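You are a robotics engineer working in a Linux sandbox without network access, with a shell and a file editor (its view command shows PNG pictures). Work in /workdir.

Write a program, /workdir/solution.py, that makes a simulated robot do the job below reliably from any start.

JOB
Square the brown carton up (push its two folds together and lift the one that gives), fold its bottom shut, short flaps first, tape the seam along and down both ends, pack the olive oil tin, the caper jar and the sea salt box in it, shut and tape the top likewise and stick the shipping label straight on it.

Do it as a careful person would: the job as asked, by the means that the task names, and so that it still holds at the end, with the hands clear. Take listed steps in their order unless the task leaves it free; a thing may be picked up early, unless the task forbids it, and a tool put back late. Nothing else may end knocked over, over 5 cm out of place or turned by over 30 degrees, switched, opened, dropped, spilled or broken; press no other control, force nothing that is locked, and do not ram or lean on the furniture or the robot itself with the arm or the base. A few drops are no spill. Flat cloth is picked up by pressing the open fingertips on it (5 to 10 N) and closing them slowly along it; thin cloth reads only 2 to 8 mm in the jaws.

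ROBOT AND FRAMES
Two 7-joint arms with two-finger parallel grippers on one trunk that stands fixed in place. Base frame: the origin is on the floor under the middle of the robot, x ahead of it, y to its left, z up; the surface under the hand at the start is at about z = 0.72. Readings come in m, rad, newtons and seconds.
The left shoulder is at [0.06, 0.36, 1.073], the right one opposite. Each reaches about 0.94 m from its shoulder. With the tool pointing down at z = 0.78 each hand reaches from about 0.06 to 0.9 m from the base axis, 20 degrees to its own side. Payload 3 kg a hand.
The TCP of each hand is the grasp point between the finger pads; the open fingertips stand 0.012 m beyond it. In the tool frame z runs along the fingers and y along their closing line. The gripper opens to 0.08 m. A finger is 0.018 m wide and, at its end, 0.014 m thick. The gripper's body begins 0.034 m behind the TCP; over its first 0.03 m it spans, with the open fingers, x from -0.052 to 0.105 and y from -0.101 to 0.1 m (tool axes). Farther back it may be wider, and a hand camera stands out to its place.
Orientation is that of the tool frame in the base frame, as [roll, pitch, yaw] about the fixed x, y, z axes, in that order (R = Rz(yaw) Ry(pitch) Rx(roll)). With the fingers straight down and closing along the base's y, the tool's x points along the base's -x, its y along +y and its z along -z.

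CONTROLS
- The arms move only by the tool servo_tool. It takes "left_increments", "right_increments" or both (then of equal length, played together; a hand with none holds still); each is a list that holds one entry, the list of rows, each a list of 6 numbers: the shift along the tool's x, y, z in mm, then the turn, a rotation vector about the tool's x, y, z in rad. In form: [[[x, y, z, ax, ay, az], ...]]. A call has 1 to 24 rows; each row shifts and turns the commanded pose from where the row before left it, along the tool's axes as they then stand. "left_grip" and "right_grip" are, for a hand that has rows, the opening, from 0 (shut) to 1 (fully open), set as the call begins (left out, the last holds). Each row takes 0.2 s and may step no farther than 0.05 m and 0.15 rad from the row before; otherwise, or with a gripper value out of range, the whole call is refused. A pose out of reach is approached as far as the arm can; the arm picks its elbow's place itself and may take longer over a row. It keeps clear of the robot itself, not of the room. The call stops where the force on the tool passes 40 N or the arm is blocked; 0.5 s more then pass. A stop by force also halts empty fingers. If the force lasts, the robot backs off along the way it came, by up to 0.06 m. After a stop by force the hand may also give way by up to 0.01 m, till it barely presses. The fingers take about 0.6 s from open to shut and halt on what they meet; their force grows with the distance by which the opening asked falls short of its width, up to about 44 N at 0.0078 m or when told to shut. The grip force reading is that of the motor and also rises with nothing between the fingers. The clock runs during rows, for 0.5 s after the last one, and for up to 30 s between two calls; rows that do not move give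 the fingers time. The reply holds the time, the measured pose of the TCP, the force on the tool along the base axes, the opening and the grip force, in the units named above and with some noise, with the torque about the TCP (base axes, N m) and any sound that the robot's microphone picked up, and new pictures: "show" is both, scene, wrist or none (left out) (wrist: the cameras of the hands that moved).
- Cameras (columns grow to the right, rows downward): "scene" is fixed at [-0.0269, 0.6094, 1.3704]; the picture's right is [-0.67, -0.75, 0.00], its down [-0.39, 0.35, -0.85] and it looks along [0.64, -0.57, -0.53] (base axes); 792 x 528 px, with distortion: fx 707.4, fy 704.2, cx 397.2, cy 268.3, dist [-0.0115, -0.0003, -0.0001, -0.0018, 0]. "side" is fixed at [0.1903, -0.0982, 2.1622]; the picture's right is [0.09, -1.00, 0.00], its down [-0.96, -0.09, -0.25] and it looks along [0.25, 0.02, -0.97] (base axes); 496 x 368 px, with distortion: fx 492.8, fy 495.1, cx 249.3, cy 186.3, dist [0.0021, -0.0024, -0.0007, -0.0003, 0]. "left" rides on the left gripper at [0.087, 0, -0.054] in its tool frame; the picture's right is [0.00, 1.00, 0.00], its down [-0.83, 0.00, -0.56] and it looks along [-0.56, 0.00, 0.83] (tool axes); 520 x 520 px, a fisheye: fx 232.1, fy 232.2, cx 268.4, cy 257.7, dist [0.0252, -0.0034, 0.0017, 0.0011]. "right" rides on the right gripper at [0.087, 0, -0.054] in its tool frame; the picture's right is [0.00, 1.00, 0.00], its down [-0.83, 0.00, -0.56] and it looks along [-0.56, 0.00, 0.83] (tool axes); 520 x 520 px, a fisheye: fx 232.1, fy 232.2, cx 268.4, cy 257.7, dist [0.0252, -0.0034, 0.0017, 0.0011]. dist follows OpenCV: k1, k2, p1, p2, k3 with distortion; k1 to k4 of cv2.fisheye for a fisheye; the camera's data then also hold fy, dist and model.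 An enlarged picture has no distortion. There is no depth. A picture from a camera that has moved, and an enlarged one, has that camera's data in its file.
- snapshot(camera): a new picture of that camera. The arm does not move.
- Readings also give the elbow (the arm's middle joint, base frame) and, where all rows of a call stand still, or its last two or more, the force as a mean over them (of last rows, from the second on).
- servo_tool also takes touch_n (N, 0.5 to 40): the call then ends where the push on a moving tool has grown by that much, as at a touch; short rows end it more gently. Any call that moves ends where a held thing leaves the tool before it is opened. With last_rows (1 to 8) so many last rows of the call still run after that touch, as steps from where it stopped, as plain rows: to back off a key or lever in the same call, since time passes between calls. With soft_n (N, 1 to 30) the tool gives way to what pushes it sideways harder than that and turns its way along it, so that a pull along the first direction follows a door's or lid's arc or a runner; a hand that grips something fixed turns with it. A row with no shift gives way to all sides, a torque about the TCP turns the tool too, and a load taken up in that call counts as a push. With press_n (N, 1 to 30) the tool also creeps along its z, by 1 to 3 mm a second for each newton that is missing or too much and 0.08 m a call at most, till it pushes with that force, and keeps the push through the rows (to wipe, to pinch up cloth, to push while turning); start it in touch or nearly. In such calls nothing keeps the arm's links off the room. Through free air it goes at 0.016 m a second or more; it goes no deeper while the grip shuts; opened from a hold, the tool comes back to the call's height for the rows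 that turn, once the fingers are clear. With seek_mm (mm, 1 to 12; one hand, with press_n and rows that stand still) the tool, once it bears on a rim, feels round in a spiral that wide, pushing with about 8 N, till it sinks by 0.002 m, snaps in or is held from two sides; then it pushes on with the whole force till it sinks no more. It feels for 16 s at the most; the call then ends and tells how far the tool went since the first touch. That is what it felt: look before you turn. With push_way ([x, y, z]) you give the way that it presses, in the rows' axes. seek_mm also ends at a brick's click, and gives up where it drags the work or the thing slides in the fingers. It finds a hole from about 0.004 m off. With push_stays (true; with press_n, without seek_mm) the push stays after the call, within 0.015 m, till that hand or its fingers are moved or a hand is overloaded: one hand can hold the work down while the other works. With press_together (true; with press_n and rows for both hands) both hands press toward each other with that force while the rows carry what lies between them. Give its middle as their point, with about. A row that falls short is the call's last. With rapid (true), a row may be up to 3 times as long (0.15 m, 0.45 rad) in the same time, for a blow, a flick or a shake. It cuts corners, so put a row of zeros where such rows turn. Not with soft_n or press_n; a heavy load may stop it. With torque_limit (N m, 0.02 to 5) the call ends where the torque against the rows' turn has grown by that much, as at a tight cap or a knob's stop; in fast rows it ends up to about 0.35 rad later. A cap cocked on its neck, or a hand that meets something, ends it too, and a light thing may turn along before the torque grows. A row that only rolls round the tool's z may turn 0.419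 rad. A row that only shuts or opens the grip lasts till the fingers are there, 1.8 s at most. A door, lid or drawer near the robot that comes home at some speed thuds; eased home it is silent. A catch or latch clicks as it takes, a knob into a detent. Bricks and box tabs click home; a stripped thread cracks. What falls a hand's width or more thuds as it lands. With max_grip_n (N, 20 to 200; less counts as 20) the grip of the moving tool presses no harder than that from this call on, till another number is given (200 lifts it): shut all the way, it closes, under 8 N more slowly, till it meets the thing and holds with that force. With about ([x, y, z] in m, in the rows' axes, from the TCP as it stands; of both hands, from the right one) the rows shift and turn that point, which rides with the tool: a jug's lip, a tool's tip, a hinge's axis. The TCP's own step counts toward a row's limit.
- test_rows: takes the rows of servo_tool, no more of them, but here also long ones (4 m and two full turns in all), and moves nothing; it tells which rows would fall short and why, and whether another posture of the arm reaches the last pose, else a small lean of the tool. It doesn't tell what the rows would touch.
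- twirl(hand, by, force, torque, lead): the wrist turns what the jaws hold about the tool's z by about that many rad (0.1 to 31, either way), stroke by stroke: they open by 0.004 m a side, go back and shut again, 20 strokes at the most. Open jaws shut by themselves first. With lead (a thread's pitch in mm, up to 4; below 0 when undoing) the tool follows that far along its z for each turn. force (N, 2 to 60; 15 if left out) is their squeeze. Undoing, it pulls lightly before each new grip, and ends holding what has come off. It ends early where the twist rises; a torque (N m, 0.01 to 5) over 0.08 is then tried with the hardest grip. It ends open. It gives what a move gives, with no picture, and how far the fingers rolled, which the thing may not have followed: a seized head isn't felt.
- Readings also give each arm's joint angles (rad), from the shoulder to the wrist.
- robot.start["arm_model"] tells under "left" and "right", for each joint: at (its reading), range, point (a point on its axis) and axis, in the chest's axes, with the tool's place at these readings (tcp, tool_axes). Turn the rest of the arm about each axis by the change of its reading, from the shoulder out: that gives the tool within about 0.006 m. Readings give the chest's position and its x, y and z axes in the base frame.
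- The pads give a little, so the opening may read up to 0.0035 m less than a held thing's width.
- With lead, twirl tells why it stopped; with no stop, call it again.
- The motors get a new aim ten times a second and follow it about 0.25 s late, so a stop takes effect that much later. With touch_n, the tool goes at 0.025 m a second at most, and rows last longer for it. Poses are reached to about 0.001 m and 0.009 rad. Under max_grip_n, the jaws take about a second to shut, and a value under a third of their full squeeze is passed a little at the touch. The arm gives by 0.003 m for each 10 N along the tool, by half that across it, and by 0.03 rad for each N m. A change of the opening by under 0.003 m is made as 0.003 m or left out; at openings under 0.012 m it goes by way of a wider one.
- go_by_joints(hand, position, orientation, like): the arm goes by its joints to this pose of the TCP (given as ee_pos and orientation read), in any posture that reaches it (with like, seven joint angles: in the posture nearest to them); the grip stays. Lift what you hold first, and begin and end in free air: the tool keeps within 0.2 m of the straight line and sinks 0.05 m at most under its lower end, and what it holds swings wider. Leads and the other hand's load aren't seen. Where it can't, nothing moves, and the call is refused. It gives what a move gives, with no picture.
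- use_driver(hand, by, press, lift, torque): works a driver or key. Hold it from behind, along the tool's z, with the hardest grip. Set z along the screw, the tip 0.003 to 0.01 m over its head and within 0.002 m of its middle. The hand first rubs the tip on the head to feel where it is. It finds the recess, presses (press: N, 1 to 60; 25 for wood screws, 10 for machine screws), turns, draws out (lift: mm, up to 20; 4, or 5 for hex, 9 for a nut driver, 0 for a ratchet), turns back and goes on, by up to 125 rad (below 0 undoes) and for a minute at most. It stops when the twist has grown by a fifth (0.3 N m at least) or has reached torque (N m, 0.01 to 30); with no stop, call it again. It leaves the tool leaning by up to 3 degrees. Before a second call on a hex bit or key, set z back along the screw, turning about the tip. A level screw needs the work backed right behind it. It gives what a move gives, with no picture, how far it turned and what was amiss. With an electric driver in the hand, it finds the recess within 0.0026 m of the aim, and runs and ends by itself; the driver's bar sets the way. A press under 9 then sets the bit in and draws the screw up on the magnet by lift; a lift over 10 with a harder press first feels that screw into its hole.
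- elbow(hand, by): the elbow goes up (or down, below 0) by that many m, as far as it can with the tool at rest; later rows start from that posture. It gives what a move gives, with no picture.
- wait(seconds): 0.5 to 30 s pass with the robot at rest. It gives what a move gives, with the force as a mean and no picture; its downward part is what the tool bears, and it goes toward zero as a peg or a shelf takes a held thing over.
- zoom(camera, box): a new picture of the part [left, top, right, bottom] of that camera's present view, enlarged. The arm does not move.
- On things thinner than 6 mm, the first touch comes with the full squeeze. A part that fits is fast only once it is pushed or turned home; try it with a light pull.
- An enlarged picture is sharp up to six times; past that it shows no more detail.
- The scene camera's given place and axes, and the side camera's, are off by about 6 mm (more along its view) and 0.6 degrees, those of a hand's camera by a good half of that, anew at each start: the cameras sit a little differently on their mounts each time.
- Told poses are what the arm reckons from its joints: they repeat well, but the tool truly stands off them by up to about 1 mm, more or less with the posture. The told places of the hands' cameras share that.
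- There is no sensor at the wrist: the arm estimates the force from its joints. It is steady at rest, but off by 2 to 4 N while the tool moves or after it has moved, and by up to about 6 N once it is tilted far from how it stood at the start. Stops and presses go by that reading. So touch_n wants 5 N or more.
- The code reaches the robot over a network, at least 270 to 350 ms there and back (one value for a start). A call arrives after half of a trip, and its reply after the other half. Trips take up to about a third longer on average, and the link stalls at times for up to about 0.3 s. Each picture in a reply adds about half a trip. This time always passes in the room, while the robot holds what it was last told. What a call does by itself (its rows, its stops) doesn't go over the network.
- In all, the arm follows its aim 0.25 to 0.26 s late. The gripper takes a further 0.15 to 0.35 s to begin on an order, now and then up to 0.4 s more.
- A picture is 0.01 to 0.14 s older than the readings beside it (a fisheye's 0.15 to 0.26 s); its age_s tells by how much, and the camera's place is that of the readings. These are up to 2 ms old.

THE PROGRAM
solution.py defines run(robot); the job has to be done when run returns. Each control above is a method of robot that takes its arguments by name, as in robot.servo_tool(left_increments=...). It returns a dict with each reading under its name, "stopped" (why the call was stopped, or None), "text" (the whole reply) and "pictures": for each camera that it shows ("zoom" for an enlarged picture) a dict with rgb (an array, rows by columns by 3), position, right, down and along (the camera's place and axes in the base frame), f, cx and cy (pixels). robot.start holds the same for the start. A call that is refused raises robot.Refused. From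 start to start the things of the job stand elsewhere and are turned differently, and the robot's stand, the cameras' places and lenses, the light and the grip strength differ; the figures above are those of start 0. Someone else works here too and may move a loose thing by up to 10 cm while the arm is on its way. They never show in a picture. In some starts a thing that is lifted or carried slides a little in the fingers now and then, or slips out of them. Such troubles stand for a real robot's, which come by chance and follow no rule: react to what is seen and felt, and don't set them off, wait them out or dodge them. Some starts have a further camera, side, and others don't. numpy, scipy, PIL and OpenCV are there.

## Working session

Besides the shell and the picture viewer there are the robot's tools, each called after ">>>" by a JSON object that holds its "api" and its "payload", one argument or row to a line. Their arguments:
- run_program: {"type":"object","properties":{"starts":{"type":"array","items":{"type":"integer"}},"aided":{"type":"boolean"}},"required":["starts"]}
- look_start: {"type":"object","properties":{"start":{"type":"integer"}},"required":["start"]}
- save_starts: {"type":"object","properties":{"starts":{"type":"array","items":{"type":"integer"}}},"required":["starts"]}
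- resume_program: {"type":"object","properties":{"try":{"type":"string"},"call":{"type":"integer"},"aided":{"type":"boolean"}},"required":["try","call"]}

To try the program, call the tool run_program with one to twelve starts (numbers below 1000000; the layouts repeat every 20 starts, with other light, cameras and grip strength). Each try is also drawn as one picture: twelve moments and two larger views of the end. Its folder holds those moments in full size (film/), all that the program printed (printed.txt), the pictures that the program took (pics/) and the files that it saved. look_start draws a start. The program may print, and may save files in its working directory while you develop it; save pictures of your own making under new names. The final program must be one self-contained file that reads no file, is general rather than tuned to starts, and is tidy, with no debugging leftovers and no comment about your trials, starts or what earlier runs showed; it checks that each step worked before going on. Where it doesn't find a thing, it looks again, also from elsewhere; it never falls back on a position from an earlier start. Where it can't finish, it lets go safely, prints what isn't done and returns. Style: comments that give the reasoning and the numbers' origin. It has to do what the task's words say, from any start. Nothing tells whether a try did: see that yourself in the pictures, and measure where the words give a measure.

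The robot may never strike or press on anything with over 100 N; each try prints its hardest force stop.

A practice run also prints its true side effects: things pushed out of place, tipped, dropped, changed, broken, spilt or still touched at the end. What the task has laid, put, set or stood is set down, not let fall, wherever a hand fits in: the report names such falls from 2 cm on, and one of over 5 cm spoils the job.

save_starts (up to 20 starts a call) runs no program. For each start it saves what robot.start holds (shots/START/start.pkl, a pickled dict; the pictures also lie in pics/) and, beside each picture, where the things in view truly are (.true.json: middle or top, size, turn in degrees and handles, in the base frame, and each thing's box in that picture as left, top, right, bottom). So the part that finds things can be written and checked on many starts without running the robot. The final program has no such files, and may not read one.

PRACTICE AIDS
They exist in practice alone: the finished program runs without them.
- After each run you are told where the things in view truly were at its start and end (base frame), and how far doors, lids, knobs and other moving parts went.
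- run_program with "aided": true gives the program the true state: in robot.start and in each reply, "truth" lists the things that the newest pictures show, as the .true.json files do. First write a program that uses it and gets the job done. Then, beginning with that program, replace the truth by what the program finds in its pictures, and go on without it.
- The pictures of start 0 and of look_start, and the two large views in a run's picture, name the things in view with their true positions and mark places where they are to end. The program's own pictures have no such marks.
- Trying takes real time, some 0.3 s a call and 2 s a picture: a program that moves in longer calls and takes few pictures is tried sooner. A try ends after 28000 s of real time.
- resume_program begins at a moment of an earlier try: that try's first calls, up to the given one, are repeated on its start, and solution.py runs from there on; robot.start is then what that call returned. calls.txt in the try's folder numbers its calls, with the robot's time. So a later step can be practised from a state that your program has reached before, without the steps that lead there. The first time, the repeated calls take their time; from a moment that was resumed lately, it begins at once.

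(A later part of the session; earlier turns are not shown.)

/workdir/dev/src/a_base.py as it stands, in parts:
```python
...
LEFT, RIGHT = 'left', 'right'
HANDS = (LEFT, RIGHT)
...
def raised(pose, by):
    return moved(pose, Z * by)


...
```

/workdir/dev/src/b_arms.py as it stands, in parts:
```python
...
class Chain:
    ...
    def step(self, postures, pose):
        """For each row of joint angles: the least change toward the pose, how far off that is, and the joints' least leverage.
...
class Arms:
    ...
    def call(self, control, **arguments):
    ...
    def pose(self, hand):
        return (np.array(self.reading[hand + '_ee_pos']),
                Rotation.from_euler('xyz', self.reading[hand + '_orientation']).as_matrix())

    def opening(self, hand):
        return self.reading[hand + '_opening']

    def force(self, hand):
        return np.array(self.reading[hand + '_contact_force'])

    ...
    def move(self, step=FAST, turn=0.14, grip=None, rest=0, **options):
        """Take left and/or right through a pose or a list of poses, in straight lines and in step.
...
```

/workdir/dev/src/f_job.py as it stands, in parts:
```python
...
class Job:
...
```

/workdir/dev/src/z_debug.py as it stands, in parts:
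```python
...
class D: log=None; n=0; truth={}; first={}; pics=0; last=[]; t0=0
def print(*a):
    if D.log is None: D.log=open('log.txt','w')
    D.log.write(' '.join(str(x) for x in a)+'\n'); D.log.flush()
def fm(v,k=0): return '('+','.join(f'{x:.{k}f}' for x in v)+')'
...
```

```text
truly, at the start (base frame, m): brown carton middle [0.547, -0.127, 0.722], turned -88.0 degrees; olive oil tin middle [0.511, 0.083, 0.74], turned -105.0 degrees; brown carton inside top [0.502, -0.129, 0.793], turned -88.0 degrees; caper jar middle [0.617, 0.115, 0.753], turned -128.0 degrees; sea salt box middle [0.771, 0.121, 0.74], turned 164.0 degrees; shipping label middle [0.763, -0.112, 0.795], turned -107.0 degrees; brown carton back wall middle [0.551, -0.267, 0.731], turned to 178.0 degrees (shut 90.0, open 0.0); brown carton back bottom flap middle [0.464, -0.27, 0.731], turned to 0.0 degrees (shut 90.0, open 0.0); brown carton back top flap middle [0.637, -0.265, 0.731], turned to 0.0 degrees (shut 90.0, open 0.0); brown carton right wall middle [0.552, -0.302, 0.724], turned to 2.0 degrees (shut 90.0, open 0.0); brown carton left wall middle [0.546, -0.092, 0.728], turned to 2.0 degrees (shut 90.0, open 0.0); brown carton right bottom flap middle [0.469, -0.305, 0.724], turned to -0.0 degrees (shut 90.0, open 0.0); brown carton front bottom flap middle [0.461, -0.13, 0.722], turned to 0.0 degrees (shut 90.0, open 0.0); brown carton right top flap middle [0.634, -0.3, 0.724], turned to -0.0 degrees (shut 90.0, open 0.0); brown carton front top flap middle [0.633, -0.125, 0.722], turned to 0.0 degrees (shut 90.0, open 0.0); brown carton left bottom flap middle [0.463, -0.094, 0.728], turned to 0.0 degrees (shut 90.0, open 0.0)
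truly, at the end (base frame, m): brown carton middle [0.49, -0.222, 0.772], turned 29.0 degrees; olive oil tin middle [0.549, -0.271, 0.747], turned 29.0 degrees; caper jar middle [0.463, -0.318, 0.76], turned -130.0 degrees; sea salt box middle [0.533, -0.281, 0.787], turned -151.0 degrees; shipping label middle [0.513, -0.249, 0.825], turned -61.0 degrees; brown carton front top flap middle [0.507, -0.253, 0.823], turned to 90.2 degrees (shut 90.0, open 0.0); brown carton back top flap middle [0.544, -0.316, 0.823], turned to 90.2 degrees (shut 90.0, open 0.0); brown carton left top flap middle [0.464, -0.319, 0.819], turned to 89.9 degrees (shut 90.0, open 0.0); brown carton right top flap middle [0.588, -0.25, 0.819], turned to 89.9 degrees (shut 90.0, open 0.0); brown carton back wall middle [0.562, -0.347, 0.772], turned to 90.9 degrees (shut 90.0, open 0.0); red tape gun middle [0.596, -0.462, 0.749], turned 10.0 degrees; brown carton left wall middle [0.433, -0.337, 0.772], turned to 89.1 degrees (shut 90.0, open 0.0); brown carton right wall middle [0.619, -0.233, 0.772], turned to 89.1 degrees (shut 90.0, open 0.0); brown carton front bottom flap middle [0.507, -0.253, 0.722], turned to 90.0 degrees (shut 90.0, open 0.0); brown carton back bottom flap middle [0.544, -0.316, 0.722], turned to 90.0 degrees (shut 90.0, open 0.0); brown carton left bottom flap middle [0.464, -0.319, 0.725], turned to 89.7 degrees (shut 90.0, open 0.0)
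truly, parts that move: brown carton back wall turns from 90 (shut) to 0 (open) degrees: 178 at the start, 81.3 to 178 on the way, 90.9 at the end; brown carton back bottom flap turns from 90 (shut) to 0 (open) degrees: 0 at the start, -1.4 to 90.3 on the way, 90 at the end; brown carton back top flap turns from 90 (shut) to 0 (open) degrees: 0 at the start, -138.7 to 90.3 on the way, 90.2 at the end; brown carton right wall turns from 90 (shut) to 0 (open) degrees: 2 at the start, 2 to 98.7 on the way, 89.1 at the end; brown carton left wall turns from 90 (shut) to 0 (open) degrees: 2 at the start, 2 to 98.7 on the way, 89.1 at the end; brown carton right bottom flap turns from 90 (shut) to 0 (open) degrees: -0 at the start, -0 to 141.4 on the way, 89.7 at the end; brown carton front bottom flap turns from 90 (shut) to 0 (open) degrees: 0 at the start, 0 to 90.4 on the way, 90 at the end; brown carton right top flap turns from 90 (shut) to 0 (open) degrees: -0 at the start, -3.8 to 97.4 on the way, 89.9 at the end

start 182: the program ran to its end; ended at 1229 s after 511 calls; force stops 0; side effects: olive oil tin was let fall 2 cm into its place; picture: runs/102_start182/film.png
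truly, at the start (base frame, m): brown carton middle [0.532, -0.028, 0.722], turned -72.0 degrees; olive oil tin middle [0.485, 0.247, 0.74], turned 9.0 degrees; brown carton inside top [0.49, -0.042, 0.793], turned -72.0 degrees; caper jar middle [0.587, 0.157, 0.753], turned -26.0 degrees; sea salt box middle [0.831, 0.198, 0.74], turned 160.0 degrees; shipping label middle [0.747, 0.074, 0.795], turned -87.0 degrees; oregano pot middle [0.563, 0.44, 0.743], turned -90.0 degrees; green lid middle [0.563, 0.365, 0.732], turned -90.0 degrees; salt pot middle [0.648, 0.44, 0.743], turned -90.0 degrees; pepper pot middle [0.478, 0.44, 0.743], turned -90.0 degrees; blue lid middle [0.648, 0.365, 0.732], turned -90.0 degrees; black lid middle [0.478, 0.365, 0.732], turned -90.0 degrees; oil cruet middle [0.733, 0.44, 0.767], turned -90.0 degrees; yellow stopper middle [0.733, 0.365, 0.733], turned -90.0 degrees; napkin middle [0.579, 0.622, 0.747], its own corners [[0.489, 0.721, 0.727], [0.523, 0.552, 0.727], [0.573, 0.613, 0.797], [0.67, 0.719, 0.727]], 21% lying open; brown carton back top flap middle [0.657, -0.135, 0.731], turned to 0.0 degrees (shut 90.0, open 0.0)
truly, at the end (base frame, m): brown carton middle [0.478, -0.19, 0.772], turned 39.0 degrees; olive oil tin middle [0.547, -0.23, 0.747], turned 39.0 degrees; caper jar middle [0.469, -0.289, 0.76], turned -63.0 degrees; sea salt box middle [0.529, -0.239, 0.787], turned -140.0 degrees; shipping label middle [0.502, -0.217, 0.825], turned -50.0 degrees; brown carton back top flap middle [0.548, -0.273, 0.823], turned to 90.2 degrees (shut 90.0, open 0.0); brown carton front top flap middle [0.501, -0.218, 0.823], turned to 90.2 degrees (shut 90.0, open 0.0); brown carton left top flap middle [0.469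, -0.29, 0.819], turned to 89.9 degrees (shut 90.0, open 0.0); brown carton right top flap middle [0.58, -0.2, 0.819], turned to 89.9 degrees (shut 90.0, open 0.0); brown carton back wall middle [0.571, -0.3, 0.772], turned to 90.9 degrees (shut 90.0, open 0.0); red tape gun middle [0.634, -0.364, 0.749], turned 12.0 degrees; brown carton left wall middle [0.442, -0.313, 0.772], turned to 89.1 degrees (shut 90.0, open 0.0); brown carton right wall middle [0.607, -0.178, 0.772], turned to 89.1 degrees (shut 90.0, open 0.0); brown carton back bottom flap middle [0.548, -0.273, 0.722], turned to 90.0 degrees (shut 90.0, open 0.0); brown carton front bottom flap middle [0.501, -0.218, 0.722], turned to 90.0 degrees (shut 90.0, open 0.0); brown carton left bottom flap middle [0.469, -0.29, 0.725], turned to 89.7 degrees (shut 90.0, open 0.0)
truly, parts that move: brown carton back top flap turns from 90 (shut) to 0 (open) degrees: 0 at the start, -137.5 to 90.3 on the way, 90.2 at the end; brown carton left wall turns from 90 (shut) to 0 (open) degrees: 2 at the start, 2 to 98.8 on the way, 89.1 at the end; brown carton left bottom flap turns from 90 (shut) to 0 (open) degrees: 0 at the start, 0 to 145.4 on the way, 89.7 at the end; brown carton front bottom flap turns from 90 (shut) to 0 (open) degrees: 0 at the start, 0 to 90.3 on the way, 90 at the end; brown carton left top flap turns from 90 (shut) to 0 (open) degrees: 0 at the start, -2 to 106.5 on the way, 89.9 at the end; brown carton front top flap turns from 90 (shut) to 0 (open) degrees: 0 at the start, -146.7 to 90.3 on the way, 90.2 at the end; brown carton back wall turns from 90 (shut) to 0 (open) degrees: 178 at the start, 81.2 to 178 on the way, 90.9 at the end; brown carton back bottom flap turns from 90 (shut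) to 0 (open) degrees: 0 at the start, -1.4 to 90.3 on the way, 90 at the end

start 184: the program ran to its end; ended at 1156 s after 492 calls; force stops 0; side effects: none; picture: runs/102_start184/film.png
truly, at the start (base frame, m): brown carton middle [0.552, -0.034, 0.722], turned -95.0 degrees; olive oil tin middle [0.421, 0.143, 0.74], turned -178.0 degrees; brown carton inside top [0.508, -0.03, 0.793], turned -95.0 degrees; caper jar middle [0.358, 0.236, 0.753], turned 135.0 degrees; sea salt box middle [0.583, 0.157, 0.74], turned -43.0 degrees; shipping label middle [0.704, 0.076, 0.795], turned -69.0 degrees; salt pot middle [0.548, 0.44, 0.743], turned -90.0 degrees; oil cruet middle [0.633, 0.44, 0.767], turned -90.0 degrees; blue lid middle [0.548, 0.365, 0.732], turned -90.0 degrees; oregano pot middle [0.463, 0.44, 0.743], turned -90.0 degrees; green lid middle [0.463, 0.365, 0.732], turned -90.0 degrees; yellow stopper middle [0.633, 0.365, 0.733], turned -90.0 degrees; brown carton back top flap middle [0.626, -0.181, 0.731], turned to 0.0 degrees (shut 90.0, open 0.0); brown carton right top flap middle [0.619, -0.215, 0.724], turned to -0.0 degrees (shut 90.0, open 0.0); brown carton back wall middle [0.54, -0.173, 0.731], turned to 178.0 degrees (shut 90.0, open 0.0); brown carton right wall middle [0.537, -0.208, 0.724], turned to 2.0 degrees (shut 90.0, open 0.0)
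truly, at the end (base frame, m): brown carton middle [0.421, -0.11, 0.772], turned 16.0 degrees; olive oil tin middle [0.469, -0.169, 0.747], turned 17.0 degrees; brown carton inside top [0.44, -0.179, 0.728], turned 16.0 degrees; caper jar middle [0.371, -0.197, 0.76], turned 89.0 degrees; sea salt box middle [0.442, -0.177, 0.785], turned -165.0 degrees; shipping label middle [0.437, -0.142, 0.825], turned -75.0 degrees; brown carton back top flap middle [0.452, -0.213, 0.823], turned to 90.2 degrees (shut 90.0, open 0.0); brown carton front top flap middle [0.43, -0.144, 0.823], turned to 90.3 degrees (shut 90.0, open 0.0); brown carton right top flap middle [0.51, -0.16, 0.819], turned to 89.9 degrees (shut 90.0, open 0.0); brown carton left top flap middle [0.372, -0.197, 0.819], turned to 89.9 degrees (shut 90.0, open 0.0); brown carton back wall middle [0.461, -0.248, 0.772], turned to 90.8 degrees (shut 90.0, open 0.0); brown carton right wall middle [0.544, -0.15, 0.772], turned to 89.2 degrees (shut 90.0, open 0.0); brown carton left wall middle [0.338, -0.208, 0.772], turned to 89.2 degrees (shut 90.0, open 0.0); red tape gun middle [0.594, -0.361, 0.749], turned 7.0 degrees; brown carton back bottom flap middle [0.452, -0.213, 0.722], turned to 90.0 degrees (shut 90.0, open 0.0); brown carton front bottom flap middle [0.43, -0.144, 0.722], turned to 90.0 degrees (shut 90.0, open 0.0)
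truly, parts that move: brown carton back top flap turns from 90 (shut) to 0 (open) degrees: 0 at the start, -139.1 to 90.4 on the way, 90.2 at the end; brown carton right top flap turns from 90 (shut) to 0 (open) degrees: -0 at the start, -3.8 to 96.4 on the way, 89.9 at the end; brown carton back wall turns from 90 (shut) to 0 (open) degrees: 178 at the start, 81.6 to 178 on the way, 90.8 at the end; brown carton right wall turns from 90 (shut) to 0 (open) degrees: 2 at the start, 2 to 98.4 on the way, 89.2 at the end; brown carton left bottom flap turns from 90 (shut) to 0 (open) degrees: 0 at the start, 0 to 142 on the way, 89.7 at the end; brown carton front bottom flap turns from 90 (shut) to 0 (open) degrees: 0 at the start, -0.2 to 90.4 on the way, 90 at the end; brown carton left wall turns from 90 (shut) to 0 (open) degrees: 2 at the start, 2 to 98.4 on the way, 89.2 at the end; brown carton back bottom flap turns from 90 (shut) to 0 (open) degrees: 0 at the start, -1.4 to 90.4 on the way, 90 at the end
```

```bash
cd /workdir/dev; ./S 102
```

```text
== 161: #160: S;tape (1.000,0.064,0.064) v177l;#400: r, r, S, r;#402: S;tape (1.000,0.072,0.072) v419l;lies v460l 0.13 of 77;label ('(0.4,36.2)', 0.1) true (2.8,37.9,2.1) -0 tilt 0;DONE t1133;
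== 162: #140: S;tape (1.000,0.066,0.068) v157l;REFUSED go_by_joints was refused: it found no way there; nothing moved;#400: S, r, S, r;#402: S;tape (1.000,0.072,0.072) v417l;lies v453l 0.33 of 77;label ('(4.2,37.6)', -0.4) true (4.1,35.4,2.1) -1 tilt 0;DONE t1116;
== 165: #135: thud | stopped in row 5 (right hand): the held thing left the tool;shutting and taping the bottom: stopped in row 5 (right hand): the held thing left the tool;TROUBLE1 #136 shut_and_tape:2457 roll_tape:2671 roll_tape:2378 go:425 move:414 ;#223: S;tape (1.000,0.066,0.066) v240l;#463: S, r, S, r;#465: S;tape (1.000,0.072,0.072) v481l;label ('(5.5,36.1)', 0.3) true (5.9,35.6,2.1) 0 tilt 0;DONE t1236;
== 169: #173: S;#183 servo stopped in row 12 (right hand): the force on the tool changed by as much as was asked;tape (1.000,0.068,0.066) v190l;#431: S, r;#433: S;tape (1.000,0.072,0.072) v448l;label ('(-0.5,35.3)', -0.2) true (1.2,33.1,2.1) -0 tilt 0;DONE t1195;
== 172: #169: S;tape (1.000,0.068,0.066) v186l;#435: r, r, S, r;#437: S;tape (1.000,0.072,0.072) v454l;label ('(1.9,34.6)', 0.4) true (0.7,33.5,2.1) 0 tilt 1;DONE t1202;
== 174: #102 FORCE left (-0,0,29);shutting and taping the bottom: the long flaps jam;TROUBLE1 #102 shut_and_tape:2449 fold_long:2240 ;#193: S;tape (1.000,0.068,0.066) v210l;#472: S, r, S, r;#474: S;tape (1.000,0.072,0.072) v489l;label ('(-1.1,35.5)', -0.0) true (0.1,33.8,2.1) -0 tilt 0;DONE t1321;
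== 176: #161: S;tape (1.000,0.068,0.068) v178l;#275 servo stopped in row 3 (left hand): the held thing left the tool;packing the caper jar: stopped in row 3 (left hand): the held thing left the tool;TROUBLE1 #275 <lambda>:2541 pack:1949 take:1856 move:414 ;#427: r, r, S, r;#429: S;tape (1.000,0.072,0.072) v446l;label ('(1.9,36.4)', 0.2) true (3.1,34.3,2.1) -0 tilt 0;DONE t1196;
== 177: #174: S;tape (1.000,0.064,0.066) v191l;#267 servo stopped in row 18 (left hand): the force on the tool changed by as much as was asked;#287 servo stopped in row 1 (left hand): the held thing left the tool;packing the caper jar: stopped in row 1 (left hand): the held thing left the tool;TROUBLE1 #287 <lambda>:2541 pack:1950 put:1871 move:414 ;#442: r, r, S, r;#444: S;tape (1.000,0.072,0.072) v461l;label ('(1.6,38.1)', -0.1) true (2.9,38.1,2.1) -0 tilt 0;DONE t1233;
== 178: #166: S;tape (1.000,0.066,0.066) v183l;#405: r, r, S, r;#407: S;tape (1.000,0.072,0.072) v424l;label ('(2.2,36.7)', -0.0) true (2.9,34.5,2.1) 0 tilt 0;DONE t1168;
== 179: #152: S;tape (1.000,0.066,0.066) v169l;#416: S, r, S, r;#418: S;tape (1.000,0.072,0.072) v434l;label ('(5.7,38.7)', -0.0) true (7.0,36.3,2.1) -0 tilt 0;DONE t1192;
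== 182: #154: S;tape (1.000,0.066,0.068) v171l;packing the caper jar: the caper jar has been moved;TROUBLE1 #282 <lambda>:2541 pack:1949 take:1850 ;#435: S, r, S, r;#437: S;tape (1.000,0.072,0.072) v453l;label ('(1.1,37.2)', 0.1) true (0.9,35.2,2.1) 0 tilt 0;DONE t1228;
== 184: #153: S;tape (1.000,0.066,0.068) v170l;standing it on its bottom: the carton seems to have been moved;#413: r, r, S, r;#415: S;tape (1.000,0.072,0.072) v433l;label ('(6.4,37.0)', 0.1) true (6.5,35.6,2.1) -1 tilt 0;DONE t1155;
```

```bash
cd /workdir/dev; for s in 161 162 165 169 174; do n=$(grep -m1 "heard.*snap, rip" ../runs/102_start$s/log.txt | sed 's/ *#\([0-9]*\).*/\1/'); echo "== $s $(grep -m1 -o 'ff[0-9]*' ../runs/102_start$s/log.txt)"; ./Q 102 $s $((n-2)) $((n+2)) R | cut -c1-52; done; grep -n "    def move" -A42 src/b_arms.py; grep "lies" ../runs/102_start16[12]/log.txt; ./M @102_162 2 520 v453l v456l
```

```text
== 161 ff25
398 956 servo (278,-291,969) F(-4,1,-8) o22.3 q(-2.1
399 962 servo (241,-327,905) F(-3,2,-8) o22.3 q(-2.2
400 966 servo (249,-320,866) F(-10,-4,-6) o22.6 q(-2
401 970 servo (287,-282,923) F(-6,-1,-8) o23.2 q(-1.
402 972 servo (297,-274,932) F(-5,-1,-10) o23.2 q(-1
== 162 ff45
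398 950 servo (260,-372,904) F(4,-3,-1) o22.1 q(-2.2
399 954 servo (266,-368,865) F(-6,-8,-1) o22.1 q(-2.
400 958 servo (304,-334,922) F(-1,-4,-1) o22.1 q(-2.
401 960 servo (287,-349,922) F(4,-2,0) o22.1 q(-2.15
402 963 servo (546,-391,1081) F(3,-3,-1) o22.1 q(-1.
== 165 ff44
461 1070 servo (246,-377,904) F(1,-2,-7) o22.0 q(-2.
462 1074 servo (252,-374,865) F(-7,-8,-5) o22.0 q(-2
463 1078 servo (289,-340,921) F(-3,-3,-8) o22.1 q(-2
464 1080 servo (272,-355,921) F(-1,-1,-5) o22.1 q(-2
465 1084 servo (530,-393,1080) F(-0,-2,-6) o22.1 q(-
== 169 ff34
429 1027 servo (238,-407,904) F(1,0,-3) o22.0 q(-2.3
430 1031 servo (243,-403,865) F(-5,-6,-3) o22.0 q(-2
431 1035 servo (281,-367,921) F(-1,-3,-5) o22.4 q(-2
432 1038 servo (263,-385,921) F(0,-0,-4) o22.0 q(-2.
433 1041 servo (524,-413,1081) F(-2,-1,-4) o22.0 q(-
== 174 ff36
470 1147 servo (226,-350,905) F(-1,-2,-5) o22.0 q(-2
471 1151 servo (231,-345,866) F(-6,-8,-4) o22.0 q(-2
472 1155 servo (264,-305,923) F(-3,-5,-6) o22.3 q(-1
473 1157 servo (249,-323,922) F(-1,-2,-4) o22.3 q(-2
474 1161 servo (511,-320,1082) F(-2,-2,-6) o22.0 q(-
158:    def move(self, step=FAST, turn=0.14, grip=None, rest=0, **options):
159-        """Take left and/or right through a pose or a list of poses, in straight lines and in step.
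160-
161-        step and turn limit a row, grip is the opening of the moving hands and rest adds still rows.
162-        """
163-        ways = {hand: options.pop(hand) for hand in HANDS if hand in options}
164-        ways = {hand: [self.aim[hand], *(way if isinstance(way, list) else [way])] for hand, way in ways.items()}
165-        legs = max(len(way) for way in ways.values())
166-        paths = {hand: [] for hand in ways}
167-        for leg in range(1, legs):
168-            spans = {}
169-            for hand, way in ways.items():
170-                start, end = way[min(leg - 1, len(way) - 1)], way[min(leg, len(way) - 1)]
171-                spans[hand] = start, end[0] - start[0], Rotation.from_matrix(start[1].T @ end[1]).as_rotvec()
172-            count = max(1, *(math.ceil(max(np.linalg.norm(shift) / step, np.linalg.norm(twist) / turn) - 1e-6)
173-                             for _, shift, twist in spans.values()))
174-            for hand, (start, shift, twist) in spans.items():
175-                paths[hand] += [(start[0] + shift * k, start[1] @ Rotation.from_rotvec(twist * k).as_matrix())
176-                                for k in np.arange(1, count + 1) / count]
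177-        paths = {hand: path + path[-1:] * rest for hand, path in paths.items()}
178-        total = max(len(path) for path in paths.values())
179-        for first in range(0, total, 24):
180-            arguments = dict(options)
181-            for hand, path in paths.items():
182-                arguments[hand + '_increments'] = self.rows(hand, path[first:first + 24])
183-                if grip is not None:
184-                    arguments[hand + '_grip'] = min(1.0, grip / OPEN)
185-            reply = self.call('servo_tool', **arguments)
186-            short = 'out of reach' in reply['text']
187-            for hand, path in paths.items():
188-                # After a stop or a row that fell short the robot goes on from where it is.
189-                self.aim[hand] = self.pose(hand) if reply['stopped'] or short else path[first:first + 24][-1]
190-            if short or (reply['stopped'] and 'touch_n' not in options):
191-                raise Trouble(reply['stopped'] or 'a pose was out of reach')
192-            if reply['stopped']:
193-                break
194-        return reply
195-
196-    def go(self, **options):
197-        """Like move, for long ways through free air."""
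198-        for hand in HANDS:
199-            if hand in options:
200-                poses = options[hand] if isinstance(options[hand], list) else [options[hand]]
../runs/102_start161/log.txt:  lies v457l 0.09 of 77
../runs/102_start161/log.txt:  lies v460l 0.13 of 77
../runs/102_start162/log.txt:  lies v453l 0.33 of 77
../runs/102_start162/log.txt:  lies v456l 0.00 of 77
```

View /tmp/a.jpg

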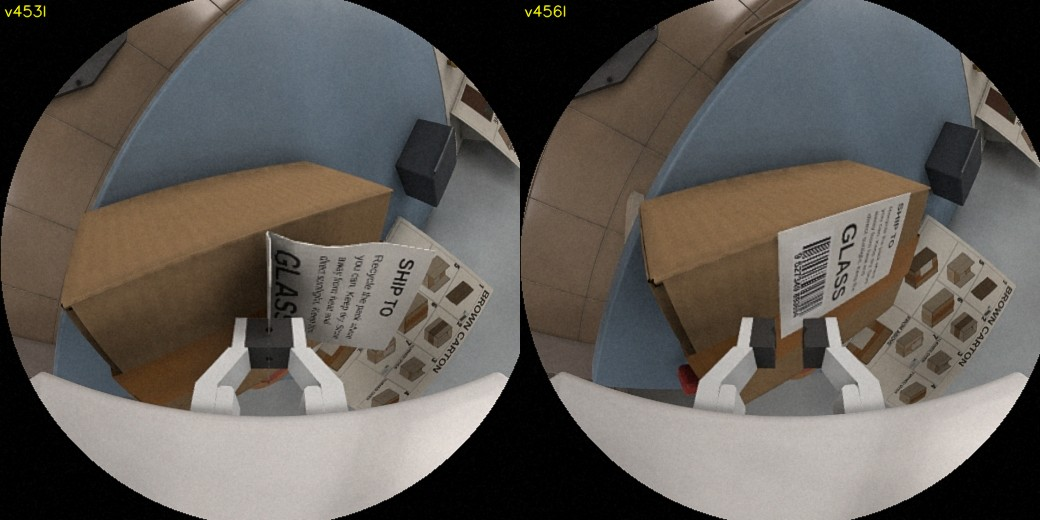

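```bash
cd /workdir/dev; grep -n "heard" src/b_arms.py; for d in ../runs/099_start* ../runs/102_start*; do n=$(grep -m1 "lies v" $d/log.txt | sed 's/.*lies v\([0-9]*\).*/\1/'); echo "${d##*start} $(grep -m1 'lies v' $d/log.txt | awk '{print $3}') $(awk -v n=$n '$1==n-3||$1==n-2||$1==n-1{printf "%s %s ",$5,$6}' $d/q.txt) $(grep -o 'true ([-0-9.]*,3[0-9.]*,[0-9.]*)' $d/log.txt | tail -1)"; done; grep "see (" ../runs/102_start162/log.txt | tail -1 | cut -c1-60
cat > x10.py <<'E'
def do(self,name,step): step()
Job.do=do
def stick(self):
    arms=self.arms; arms.aim={h:arms.pose(h) for h in HANDS}
    import re
    def look(tag):
        p=arms.call('snapshot',camera='left'); cv2.imwrite(f'f{D.n}.png',p['pictures']['left']['rgb'][...,::-1]); t=[t for t in p.get('truth',[]) if t['name']=='shipping label']
        print('  f',D.n,tag,'o%.1f'%(arms.opening(LEFT)*1000),fm(arms.force(LEFT),1),t and (fm(np.array(t[0]['centre'])*1000),t[0]['tilt'],t[0].get('foot_top_z')))
    for k in range(4): look('same')
    for k in range(3):
        arms.move(left=raised(arms.aim[LEFT],0.002),step=0.002,rest=2); look('up'); look('up')
Job.stick_label=stick
E
./B 102_start162 15 x10.py
```

```text
126:        self.robot, self.reading, self.heard, self.wide = robot, {}, '', False
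137:        self.heard += ''.join(line for line in reply['text'].splitlines() if line.startswith('heard'))
140 0.00 F(-0,0,3) o0.3 F(-1,0,3) o0.3 F(-3,2,7) o0.3  true (1.9,36.2,2.1)
143 0.00 F(1,0,-1) o0.4 F(1,3,0) o0.4 F(1,3,3) o0.4  true (0.1,35.4,2.1)
144 0.00 F(1,3,-2) o0.4 F(3,0,-2) o0.4 F(0,7,8) o0.4  true (3.0,35.7,2.1)
145 0.00 F(3,-4,-1) o0.3 F(2,-2,-2) o0.3 F(2,-1,1) o0.3  true (-0.2,37.4,2.1)
146 0.00 F(1,0,-1) o0.2 F(-0,0,-1) o0.2 F(-5,4,12) o0.2  true (5.2,35.3,2.1)
147 0.00 F(0,-2,-0) o0.3 F(-0,-2,2) o0.3 F(1,1,8) o0.3  true (1.0,34.5,2.1)
148 0.00 F(2,0,0) o0.4 F(2,-0,0) o0.4 F(1,2,6) o0.4  true (0.8,35.3,2.1)
149 0.00 F(-2,1,0) o0.5 F(-3,-1,-1) o0.5 F(-0,-0,3) o0.5  true (0.9,34.4,2.1)
150 0.00 F(-2,3,-1) o0.4 F(-1,3,-2) o0.4 F(-2,4,4) o0.4  true (0.2,34.7,2.1)
151 0.00 F(2,1,1) o0.2 F(3,2,2) o0.2 F(1,6,13) o0.2  true (7.9,35.0,2.1)
153 0.00 F(1,-2,0) o0.4 F(1,-1,0) o0.4 F(0,4,8) o0.4  true (1.7,34.3,2.1)
155 0.00 F(-1,-1,2) o0.2 F(-1,-4,2) o0.2 F(-3,1,14) o0.5  true (6.3,32.8,2.1)
161 0.09 F(-1,-1,-0) o0.3 F(-1,1,-1) o0.3 F(-0,0,4) o0.3  true (2.8,37.9,2.1)
162 0.33 F(2,4,0) o0.3 F(3,4,0) o0.3 F(2,3,7) o0.3  true (4.1,35.4,2.1)
165 0.00 F(0,-1,2) o0.1 F(0,0,2) o0.1 F(0,4,14) o0.1  true (5.9,35.6,2.1)
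169 0.00 F(0,-1,1) o0.3 F(2,-1,-1) o0.3 F(-2,1,2) o0.3  true (1.2,33.1,2.1)
172 0.00 F(-0,1,-1) o0.4 F(0,1,-0) o0.4 F(1,2,3) o0.4  true (0.7,33.5,2.1)
174 0.00 F(0,2,1) o0.4 F(0,2,1) o0.4 F(-0,0,-1) o0.4  true (0.1,33.8,2.1)
176 0.00 F(-2,2,-1) o0.4 F(2,0,-1) o0.4 F(-0,1,6) o0.4  true (3.1,34.3,2.1)
177 0.00 F(0,0,1) o0.3 F(-0,0,1) o0.3 F(0,4,11) o0.3  true (2.9,38.1,2.1)
178 0.00 F(1,0,-1) o0.4 F(1,0,1) o0.4 F(-1,3,10) o0.4  true (2.9,34.5,2.1)
179 0.00 F(-2,0,-4) o0.3 F(-2,1,-2) o0.3 F(-5,6,10) o0.3  true (7.0,36.3,2.1)
182 0.00 F(0,-1,0) o0.3 F(-2,-1,0) o0.3 F(-2,-0,4) o0.3  true (0.9,35.2,2.1)
184 0.00 F(-2,-1,-1) o0.3 F(-1,1,0) o0.3 F(-4,5,15) o0.3  true (6.5,35.6,2.1)
  #475 see (518,-237,41.5) d(-1,-1) (-0,90,90,90,90) a0.75 e
resume 102_start162 call 418
```

>>> {"api": "resume_program", "payload": {
  "try": "102_start162",
  "call": 452,
  "aided": true
}}

```text
start 162: the program ran to its end; ended at 1088 s after 14 calls; force stops 0; side effects: order label is still touched; picture: runs/103_start162/film.png
truly, at the start (base frame, m): brown carton middle [0.532, -0.028, 0.722], turned -72.0 degrees; olive oil tin middle [0.485, 0.247, 0.74], turned 9.0 degrees; brown carton inside top [0.49, -0.042, 0.793], turned -72.0 degrees; caper jar middle [0.587, 0.157, 0.753], turned -26.0 degrees; sea salt box middle [0.831, 0.198, 0.74], turned 160.0 degrees; shipping label middle [0.747, 0.074, 0.795], turned -87.0 degrees; brown carton back bottom flap middle [0.493, -0.188, 0.731], turned to 0.0 degrees (shut 90.0, open 0.0); brown carton right bottom flap middle [0.507, -0.22, 0.724], turned to -0.0 degrees (shut 90.0, open 0.0); brown carton back wall middle [0.575, -0.161, 0.731], turned to 178.0 degrees (shut 90.0, open 0.0); brown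 carton right wall middle [0.586, -0.195, 0.724], turned to 2.0 degrees (shut 90.0, open 0.0); brown carton front bottom flap middle [0.45, -0.054, 0.722], turned to 0.0 degrees (shut 90.0, open 0.0); brown carton back top flap middle [0.657, -0.135, 0.731], turned to 0.0 degrees (shut 90.0, open 0.0); brown carton left bottom flap middle [0.443, -0.02, 0.728], turned to 0.0 degrees (shut 90.0, open 0.0); brown carton right top flap middle [0.664, -0.17, 0.724], turned to -0.0 degrees (shut 90.0, open 0.0); green lid middle [0.563, 0.365, 0.732], turned -90.0 degrees; brown carton left wall middle [0.521, 0.005, 0.728], turned to 2.0 degrees (shut 90.0, open 0.0)
truly, at the end (base frame, m): brown carton middle [0.474, -0.181, 0.772], turned 41.0 degrees; olive oil tin middle [0.543, -0.214, 0.747], turned 42.0 degrees; brown carton inside top [0.521, -0.235, 0.728], turned 41.0 degrees; caper jar middle [0.473, -0.279, 0.76], turned -61.0 degrees; sea salt box middle [0.524, -0.228, 0.787], turned -138.0 degrees; shipping label middle [0.503, -0.204, 0.842], turned -48.0 degrees; brown carton front top flap middle [0.498, -0.208, 0.823], turned to 90.2 degrees (shut 90.0, open 0.0); brown carton left top flap middle [0.468, -0.281, 0.819], turned to 89.9 degrees (shut 90.0, open 0.0); brown carton back top flap middle [0.547, -0.262, 0.823], turned to 90.2 degrees (shut 90.0, open 0.0); brown carton left wall middle [0.442, -0.305, 0.772], turned to 89.1 degrees (shut 90.0, open 0.0); brown carton left bottom flap middle [0.468, -0.281, 0.725], turned to 89.7 degrees (shut 90.0, open 0.0); brown carton front bottom flap middle [0.498, -0.208, 0.722], turned to 90.0 degrees (shut 90.0, open 0.0); brown carton back wall middle [0.57, -0.288, 0.772], turned to 90.9 degrees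 (shut 90.0, open 0.0); brown carton back bottom flap middle [0.547, -0.262, 0.722], turned to 90.0 degrees (shut 90.0, open 0.0); red tape gun middle [0.634, -0.367, 0.749], turned 13.0 degrees; label feeder middle [0.773, 0.076, 0.757], turned -87.0 degrees
truly, parts that move: brown carton back bottom flap turns from 90 (shut) to 0 (open) degrees: 0 at the start, -1.3 to 90.4 on the way, 90 at the end; brown carton right bottom flap turns from 90 (shut) to 0 (open) degrees: -0 at the start, -0 to 148.1 on the way, 89.7 at the end; brown carton back wall turns from 90 (shut) to 0 (open) degrees: 178 at the start, 81.7 to 178 on the way, 90.9 at the end; brown carton right wall turns from 90 (shut) to 0 (open) degrees: 2 at the start, 2 to 98.3 on the way, 89.1 at the end; brown carton front bottom flap turns from 90 (shut) to 0 (open) degrees: 0 at the start, -0.3 to 90.4 on the way, 90 at the end; brown carton back top flap turns from 90 (shut) to 0 (open) degrees: 0 at the start, -138.4 to 90.3 on the way, 90.2 at the end; brown carton left bottom flap turns from 90 (shut) to 0 (open) degrees: 0 at the start, 0 to 138.1 on the way, 89.7 at the end; brown carton right top flap turns from 90 (shut) to 0 (open) degrees: -0 at the start, -3.8 to 97.9 on the way, 89.9 at the end
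```

```bash
cd /workdir/dev; cat ../runs/103_start162/log.txt; ./M @103_162 5 330 'f4*'
```

```text
[15] sticking the label on #419 t1079
  f 420 same o0.3 (0.2,3.0,5.9) ('(503,-204,840)', 0, [0.824, 0.856])
  f 421 same o0.3 (0.2,3.0,5.9) ('(503,-204,840)', 0, [0.824, 0.856])
  f 422 same o0.3 (0.2,3.0,5.9) ('(503,-204,840)', 0, [0.824, 0.856])
  f 423 same o0.3 (0.2,3.0,5.9) ('(503,-204,840)', 0, [0.824, 0.856])
  f 425 up o0.3 (0.8,1.7,2.3) ('(503,-204,840)', 0, [0.825, 0.856])
  f 426 up o0.3 (0.8,1.7,2.3) ('(503,-204,840)', 0, [0.825, 0.856])
  f 428 up o0.3 (1.0,1.6,2.4) ('(503,-204,841)', 2, [0.825, 0.858])
  f 429 up o0.3 (1.0,1.6,2.4) ('(503,-204,841)', 2, [0.825, 0.858])
  f 431 up o0.3 (1.9,1.8,1.1) ('(503,-204,842)', 5, [0.825, 0.86])
  f 432 up o0.3 (1.9,1.8,1.1) ('(503,-204,842)', 5, [0.825, 0.86])
DONE t1087
```

View /tmp/a.jpg

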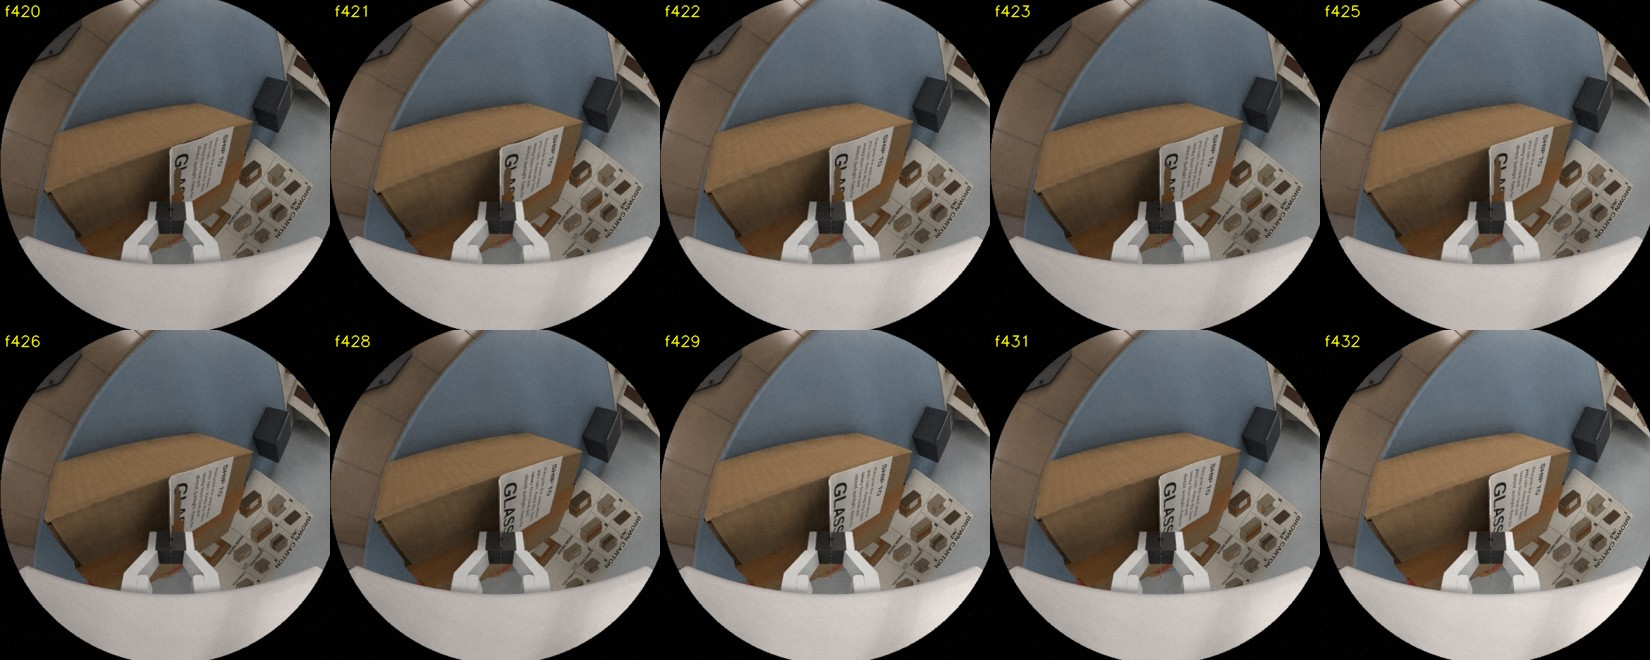

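```bash
cd /workdir/dev; ls; wc src/*; cat B; grep -n "def roll_tape" -A90 src/f_job.py
```

```text
B
G
L
M
Q
S
_r.py
aik.py
c1.py
c2.py
col.py
d2.py
d3.py
d4.py
d5.py
d6.py
d7.py
dry.py
e1.py
e10.py
e11.py
e12.py
e13.py
e14.py
e15.py
e16.py
e17.py
e18.py
e19.py
e2.py
e20.py
e21.py
e22.py
e23.py
e24.py
e25.py
e26.py
e27.py
e28.py
e29.py
e3.py
e30.py
e31.py
e32.py
e33.py
e34.py
e35.py
e36.py
e37.py
e38.py
e39.py
e4.py
e40.py
e41.py
e42.py
e43.py
e44.py
e45.py
e46.py
e47.py
e48.py
e49.py
e5.py
e6.py
e7.py
e8.py
e9.py
eps.pkl
ev.py
ev2.py
hovers.pkl
k1.py
k2.py
k3.py
k4.py
k5.py
k6.py
k7.py
kin.py
lib0.py
lib1.py
lib2.py
lib3.py
lib4.py
mk.sh
ortho.py
p1.py
p2.py
p3.py
p4.py
p5.py
p6.py
p7.py
p8.py
p9.py
rec.py
rooms.pkl
s1.py
s2.py
s3.py
s4.py
s5.py
s6.py
s7.py
s8.py
s9.py
src
src_bak1
src_bak10
src_bak2
src_bak3
src_bak4
src_bak5
src_bak6
src_bak7
src_bak8
src_bak9
sub.py
t1.py
t10.py
t11.py
t12.py
t13.py
t14.py
t2.py
t20.py
t21.py
t22.py
t23.py
t24.py
t25.py
t26.py
t27.py
t28.py
t29.py
t3.py
t30.py
t31.py
t32.py
t33.py
t34.py
t35.py
t36.py
t4.py
t5.py
t6.py
t7.py
t8.py
t9.py
tab.py
v1.py
v2.py
v3.py
w1.py
w2.py
w3.py
w4.py
x1.py
x10.py
x11.py
x12.py
x2.py
x3.py
x4.py
x5.py
x6.py
x7.py
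x8.py
x9.py
x_tin.py
   223   1206   8112 src/a_base.py
   261   1648  13499 src/b_arms.py
   398   2681  20763 src/c_vision.py
   285   2100  12846 src/d_poses.py
   454   3377  25530 src/e_room.py
   936   5376  50883 src/f_job.py
   151    723   9364 src/z_debug.py
  2708  17111 140997 total
#!/usr/bin/env python3
"""B [run_dir_prefix stage] [last=N] [extra.py]: build the debug solution.py (optionally resuming at a stage)"""
import sys,glob,pickle,base64,zlib,os
src=''.join(open(f).read() for f in sorted(glob.glob('/workdir/dev/src/[a-fz]_*.py')))
a=[x for x in sys.argv[1:] if not x.startswith('last=') and not x.endswith('.py')]
for x in sys.argv[1:]:
    if x.startswith('last='): src+=f'\nLAST={x[5:]}\n'
    if x.endswith('.py'): src+='\n'+open('/workdir/dev/'+x).read()
if a:
    d=glob.glob(f'/workdir/runs/{a[0]}*')[0]; raw=open(f'{d}/state{a[1]}.pkl','rb').read()
    src+=f'\nRESUME={base64.b64encode(zlib.compress(raw))!r}\n'; print('resume',os.path.basename(d),'call',pickle.loads(raw)['n'])
compile(src,'s','exec'); open('/workdir/solution.py','w').write(src)
745:    def roll_tape(self):
746-        """One strip: up the far end, along the seam and down the near end.
747-
748-        The tape sticks under about 4 N. A push on an end wall twists the long gun and forces the jaws
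749-        apart, by 5 degrees in the weakest grip. So such a grip aims deeper, and leans the gun to shorten the lever.
750-        """
751-        arms, box, r = self.arms, self.box, ROLLER_R
752-        strength, short = arms.reading['right_finger_force'], 0.0
753-        give, far = np.interp(strength, [21, 36], [0.007, 0]), far_lean(self.room, box) if strength < 26 else -25
754-
755-        def gun(x, z, lean):
756-            return holding(gun_at(box, x, z, lean), moved(GUN_GRASP, X * short))
757-        arms.go(right=[moved(gun(0.06, 0.11, -10), -box.y * 0.1), gun(END + 0.01, 0.07, -12), gun(END + r + 0.012, 0.02, -18)],
758-                step=0.03, turn=0.1)
759-        self.check_gun()
760-        arms.move(right=gun(END + r + 0.012, -0.04, -25), step=0.02)
761-        weight = arms.force(RIGHT)[2]
762-        arms.move(right=gun(END + r - 0.009, -0.04, far), step=0.003, turn=0.03, rest=2)
763-        arms.heard = ''
764-        # The roller clears the step at the ends of the flaps: pushed ahead of the hand, it would jam there.
765-        arms.move(right=[gun(END + r - 0.009 - give, -0.004, far), gun(END + r - 0.006 - give, 0.006, far + 1),
766-                         gun(END + 0.004 - give / 3, r + 0.005, -20), gun(END - 0.012, r + 0.005, -12),
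767-                         gun(END - 0.018, r - 0.004, -10)], step=0.005, rest=2)
768-        # These 4 mm make 10 to 18 N, unless the gun was gripped nearer to its nose than it seemed.
769-        while arms.force(RIGHT)[2] - weight < 7 and short < 0.009:
770-            short += 0.002
771-            arms.move(right=gun(END - 0.018, r - 0.004, -10), rest=2)
772-        arms.move(right=gun(0.05, r - 0.004, -5), step=0.005)
773-        if 'rip' not in arms.heard:
774-            raise Trouble('the tape did not come off the roll')
775-        # The first 55 mm of tape hold the flaps, so the left hand can make way.
776-        arms.move(left=hold_long(box, 0.04), step=0.01)
777-        arms.go(left=making_way(box))
778-        arms.move(left=hold_side(box, -0.008), step=0.003, rest=2)
779-        arms.move(right=[gun(-0.04, r - 0.004, 15), gun(0.01 - END, r - 0.004, 30)], step=0.008)
780-        # On the near end the gun leans far over, which keeps its blade off the tape and halves the twist.
781-        # The top's strip ends over the middle of the wall, which the bottom's has reached from below.
782-        wall, low = -END - r, -0.05 if self.posture == 'upended' else -0.045
783-        arms.move(right=[gun(wall + r / 2, r - 0.005, 40), gun(wall - 0.004, 0.002, 54), gun(wall - 0.005, -0.006, 72),
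784-                         gun(wall + 0.004 + give / 3, -0.008, 72), gun(wall + 0.004 + give * 0.7, low, 72)],
785-                  step=0.0035, turn=0.08, rest=2)
786-        # Leaning back brings the blade onto the tape; failing that, it tears as the gun leaves.
787-        arms.heard = ''
788-        for lean in (48, 43, 39, 36):
789-            arms.move(right=gun(wall + 0.0055 + give * 1.3, low, lean), step=0.006, turn=0.05, rest=2)
790-            if 'snap' in arms.heard:
791-                break
792-        arms.move(right=gun(-END - 0.03, low, lean), step=CREEP)
793-        arms.move(right=[gun(-END - 0.04, 0.05, 30), moved(gun(-END, 0.08, 0), -box.y * 0.2)], step=0.03, turn=0.1)
794-        arms.move(left=hold_side(box, 0.05), step=0.02)
795-
796-    def tape_fault(self):
797-        """What is wrong with the tape on the shut flaps, if anything."""
798-        arms = self.arms
799-        for hand in HANDS:
800-            arms.ease(hand, vantage(self.box.at(SIDE[hand] * 0.09, 0), self.box.yaw + 135 - 90 * SIDE[hand], 0.11, 0.16, 20))
801-        views = self.see_carton(views=[self.view(hand) for hand in HANDS])
802-        seam, *legs = tape_cover(self.box, views)
803-        if seam < 0.85 or min(legs) < 0.03:
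804-            return f'the tape covers {seam:.0%} of the seam and runs {min(legs) * 1000:.0f} mm down one end'
805-        return None
806-
807-    def shut_and_tape(self):
808-        arms = self.arms
809-        # On a second try the tape may be on already, and only the gun astray.
810-        shut = min(self.shape[2], self.shape[4]) > 80
811-        if shut and not self.tape_fault():
812-            try:
813-                self.fetch_gun()
814-            except Trouble as trouble:
815-                if self.posture == 'upended':
816-                    raise
817-                print(f'The tape gun is not back in its place: {trouble}')
818-                self.let_go()
819-            return
820-        if self.gun_astray:
821-            self.fetch_gun()
822-        self.return_to(self.station if self.posture == 'upended' else self.packing_place)
823-        box = self.box
824-        holds = hold_long(box, 0.1), hold_long(box, 0), *making_way(box)
825-        if not shut:
826-            arms.ready(*(hold_short(box, z, 0.01, 18) for z in (0.12, 0)), *(hold_short(box, z) for z in (0, 0.12)),
827-                       *(long_press(box, 1, bend) for bend in (0, 38, 92, 38)), *holds)
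828-            self.fold_long()
829-        else:
830-            arms.park(RIGHT)
831-            arms.ready(*holds)
832-            arms.go(left=holds[0], grip=OPEN)
833-            arms.move(left=hold_long(box, 0.02), step=0.02)
834-            arms.move(left=hold_long(box, -0.008), step=CREEP, rest=2)
835-        self.take_gun()
```

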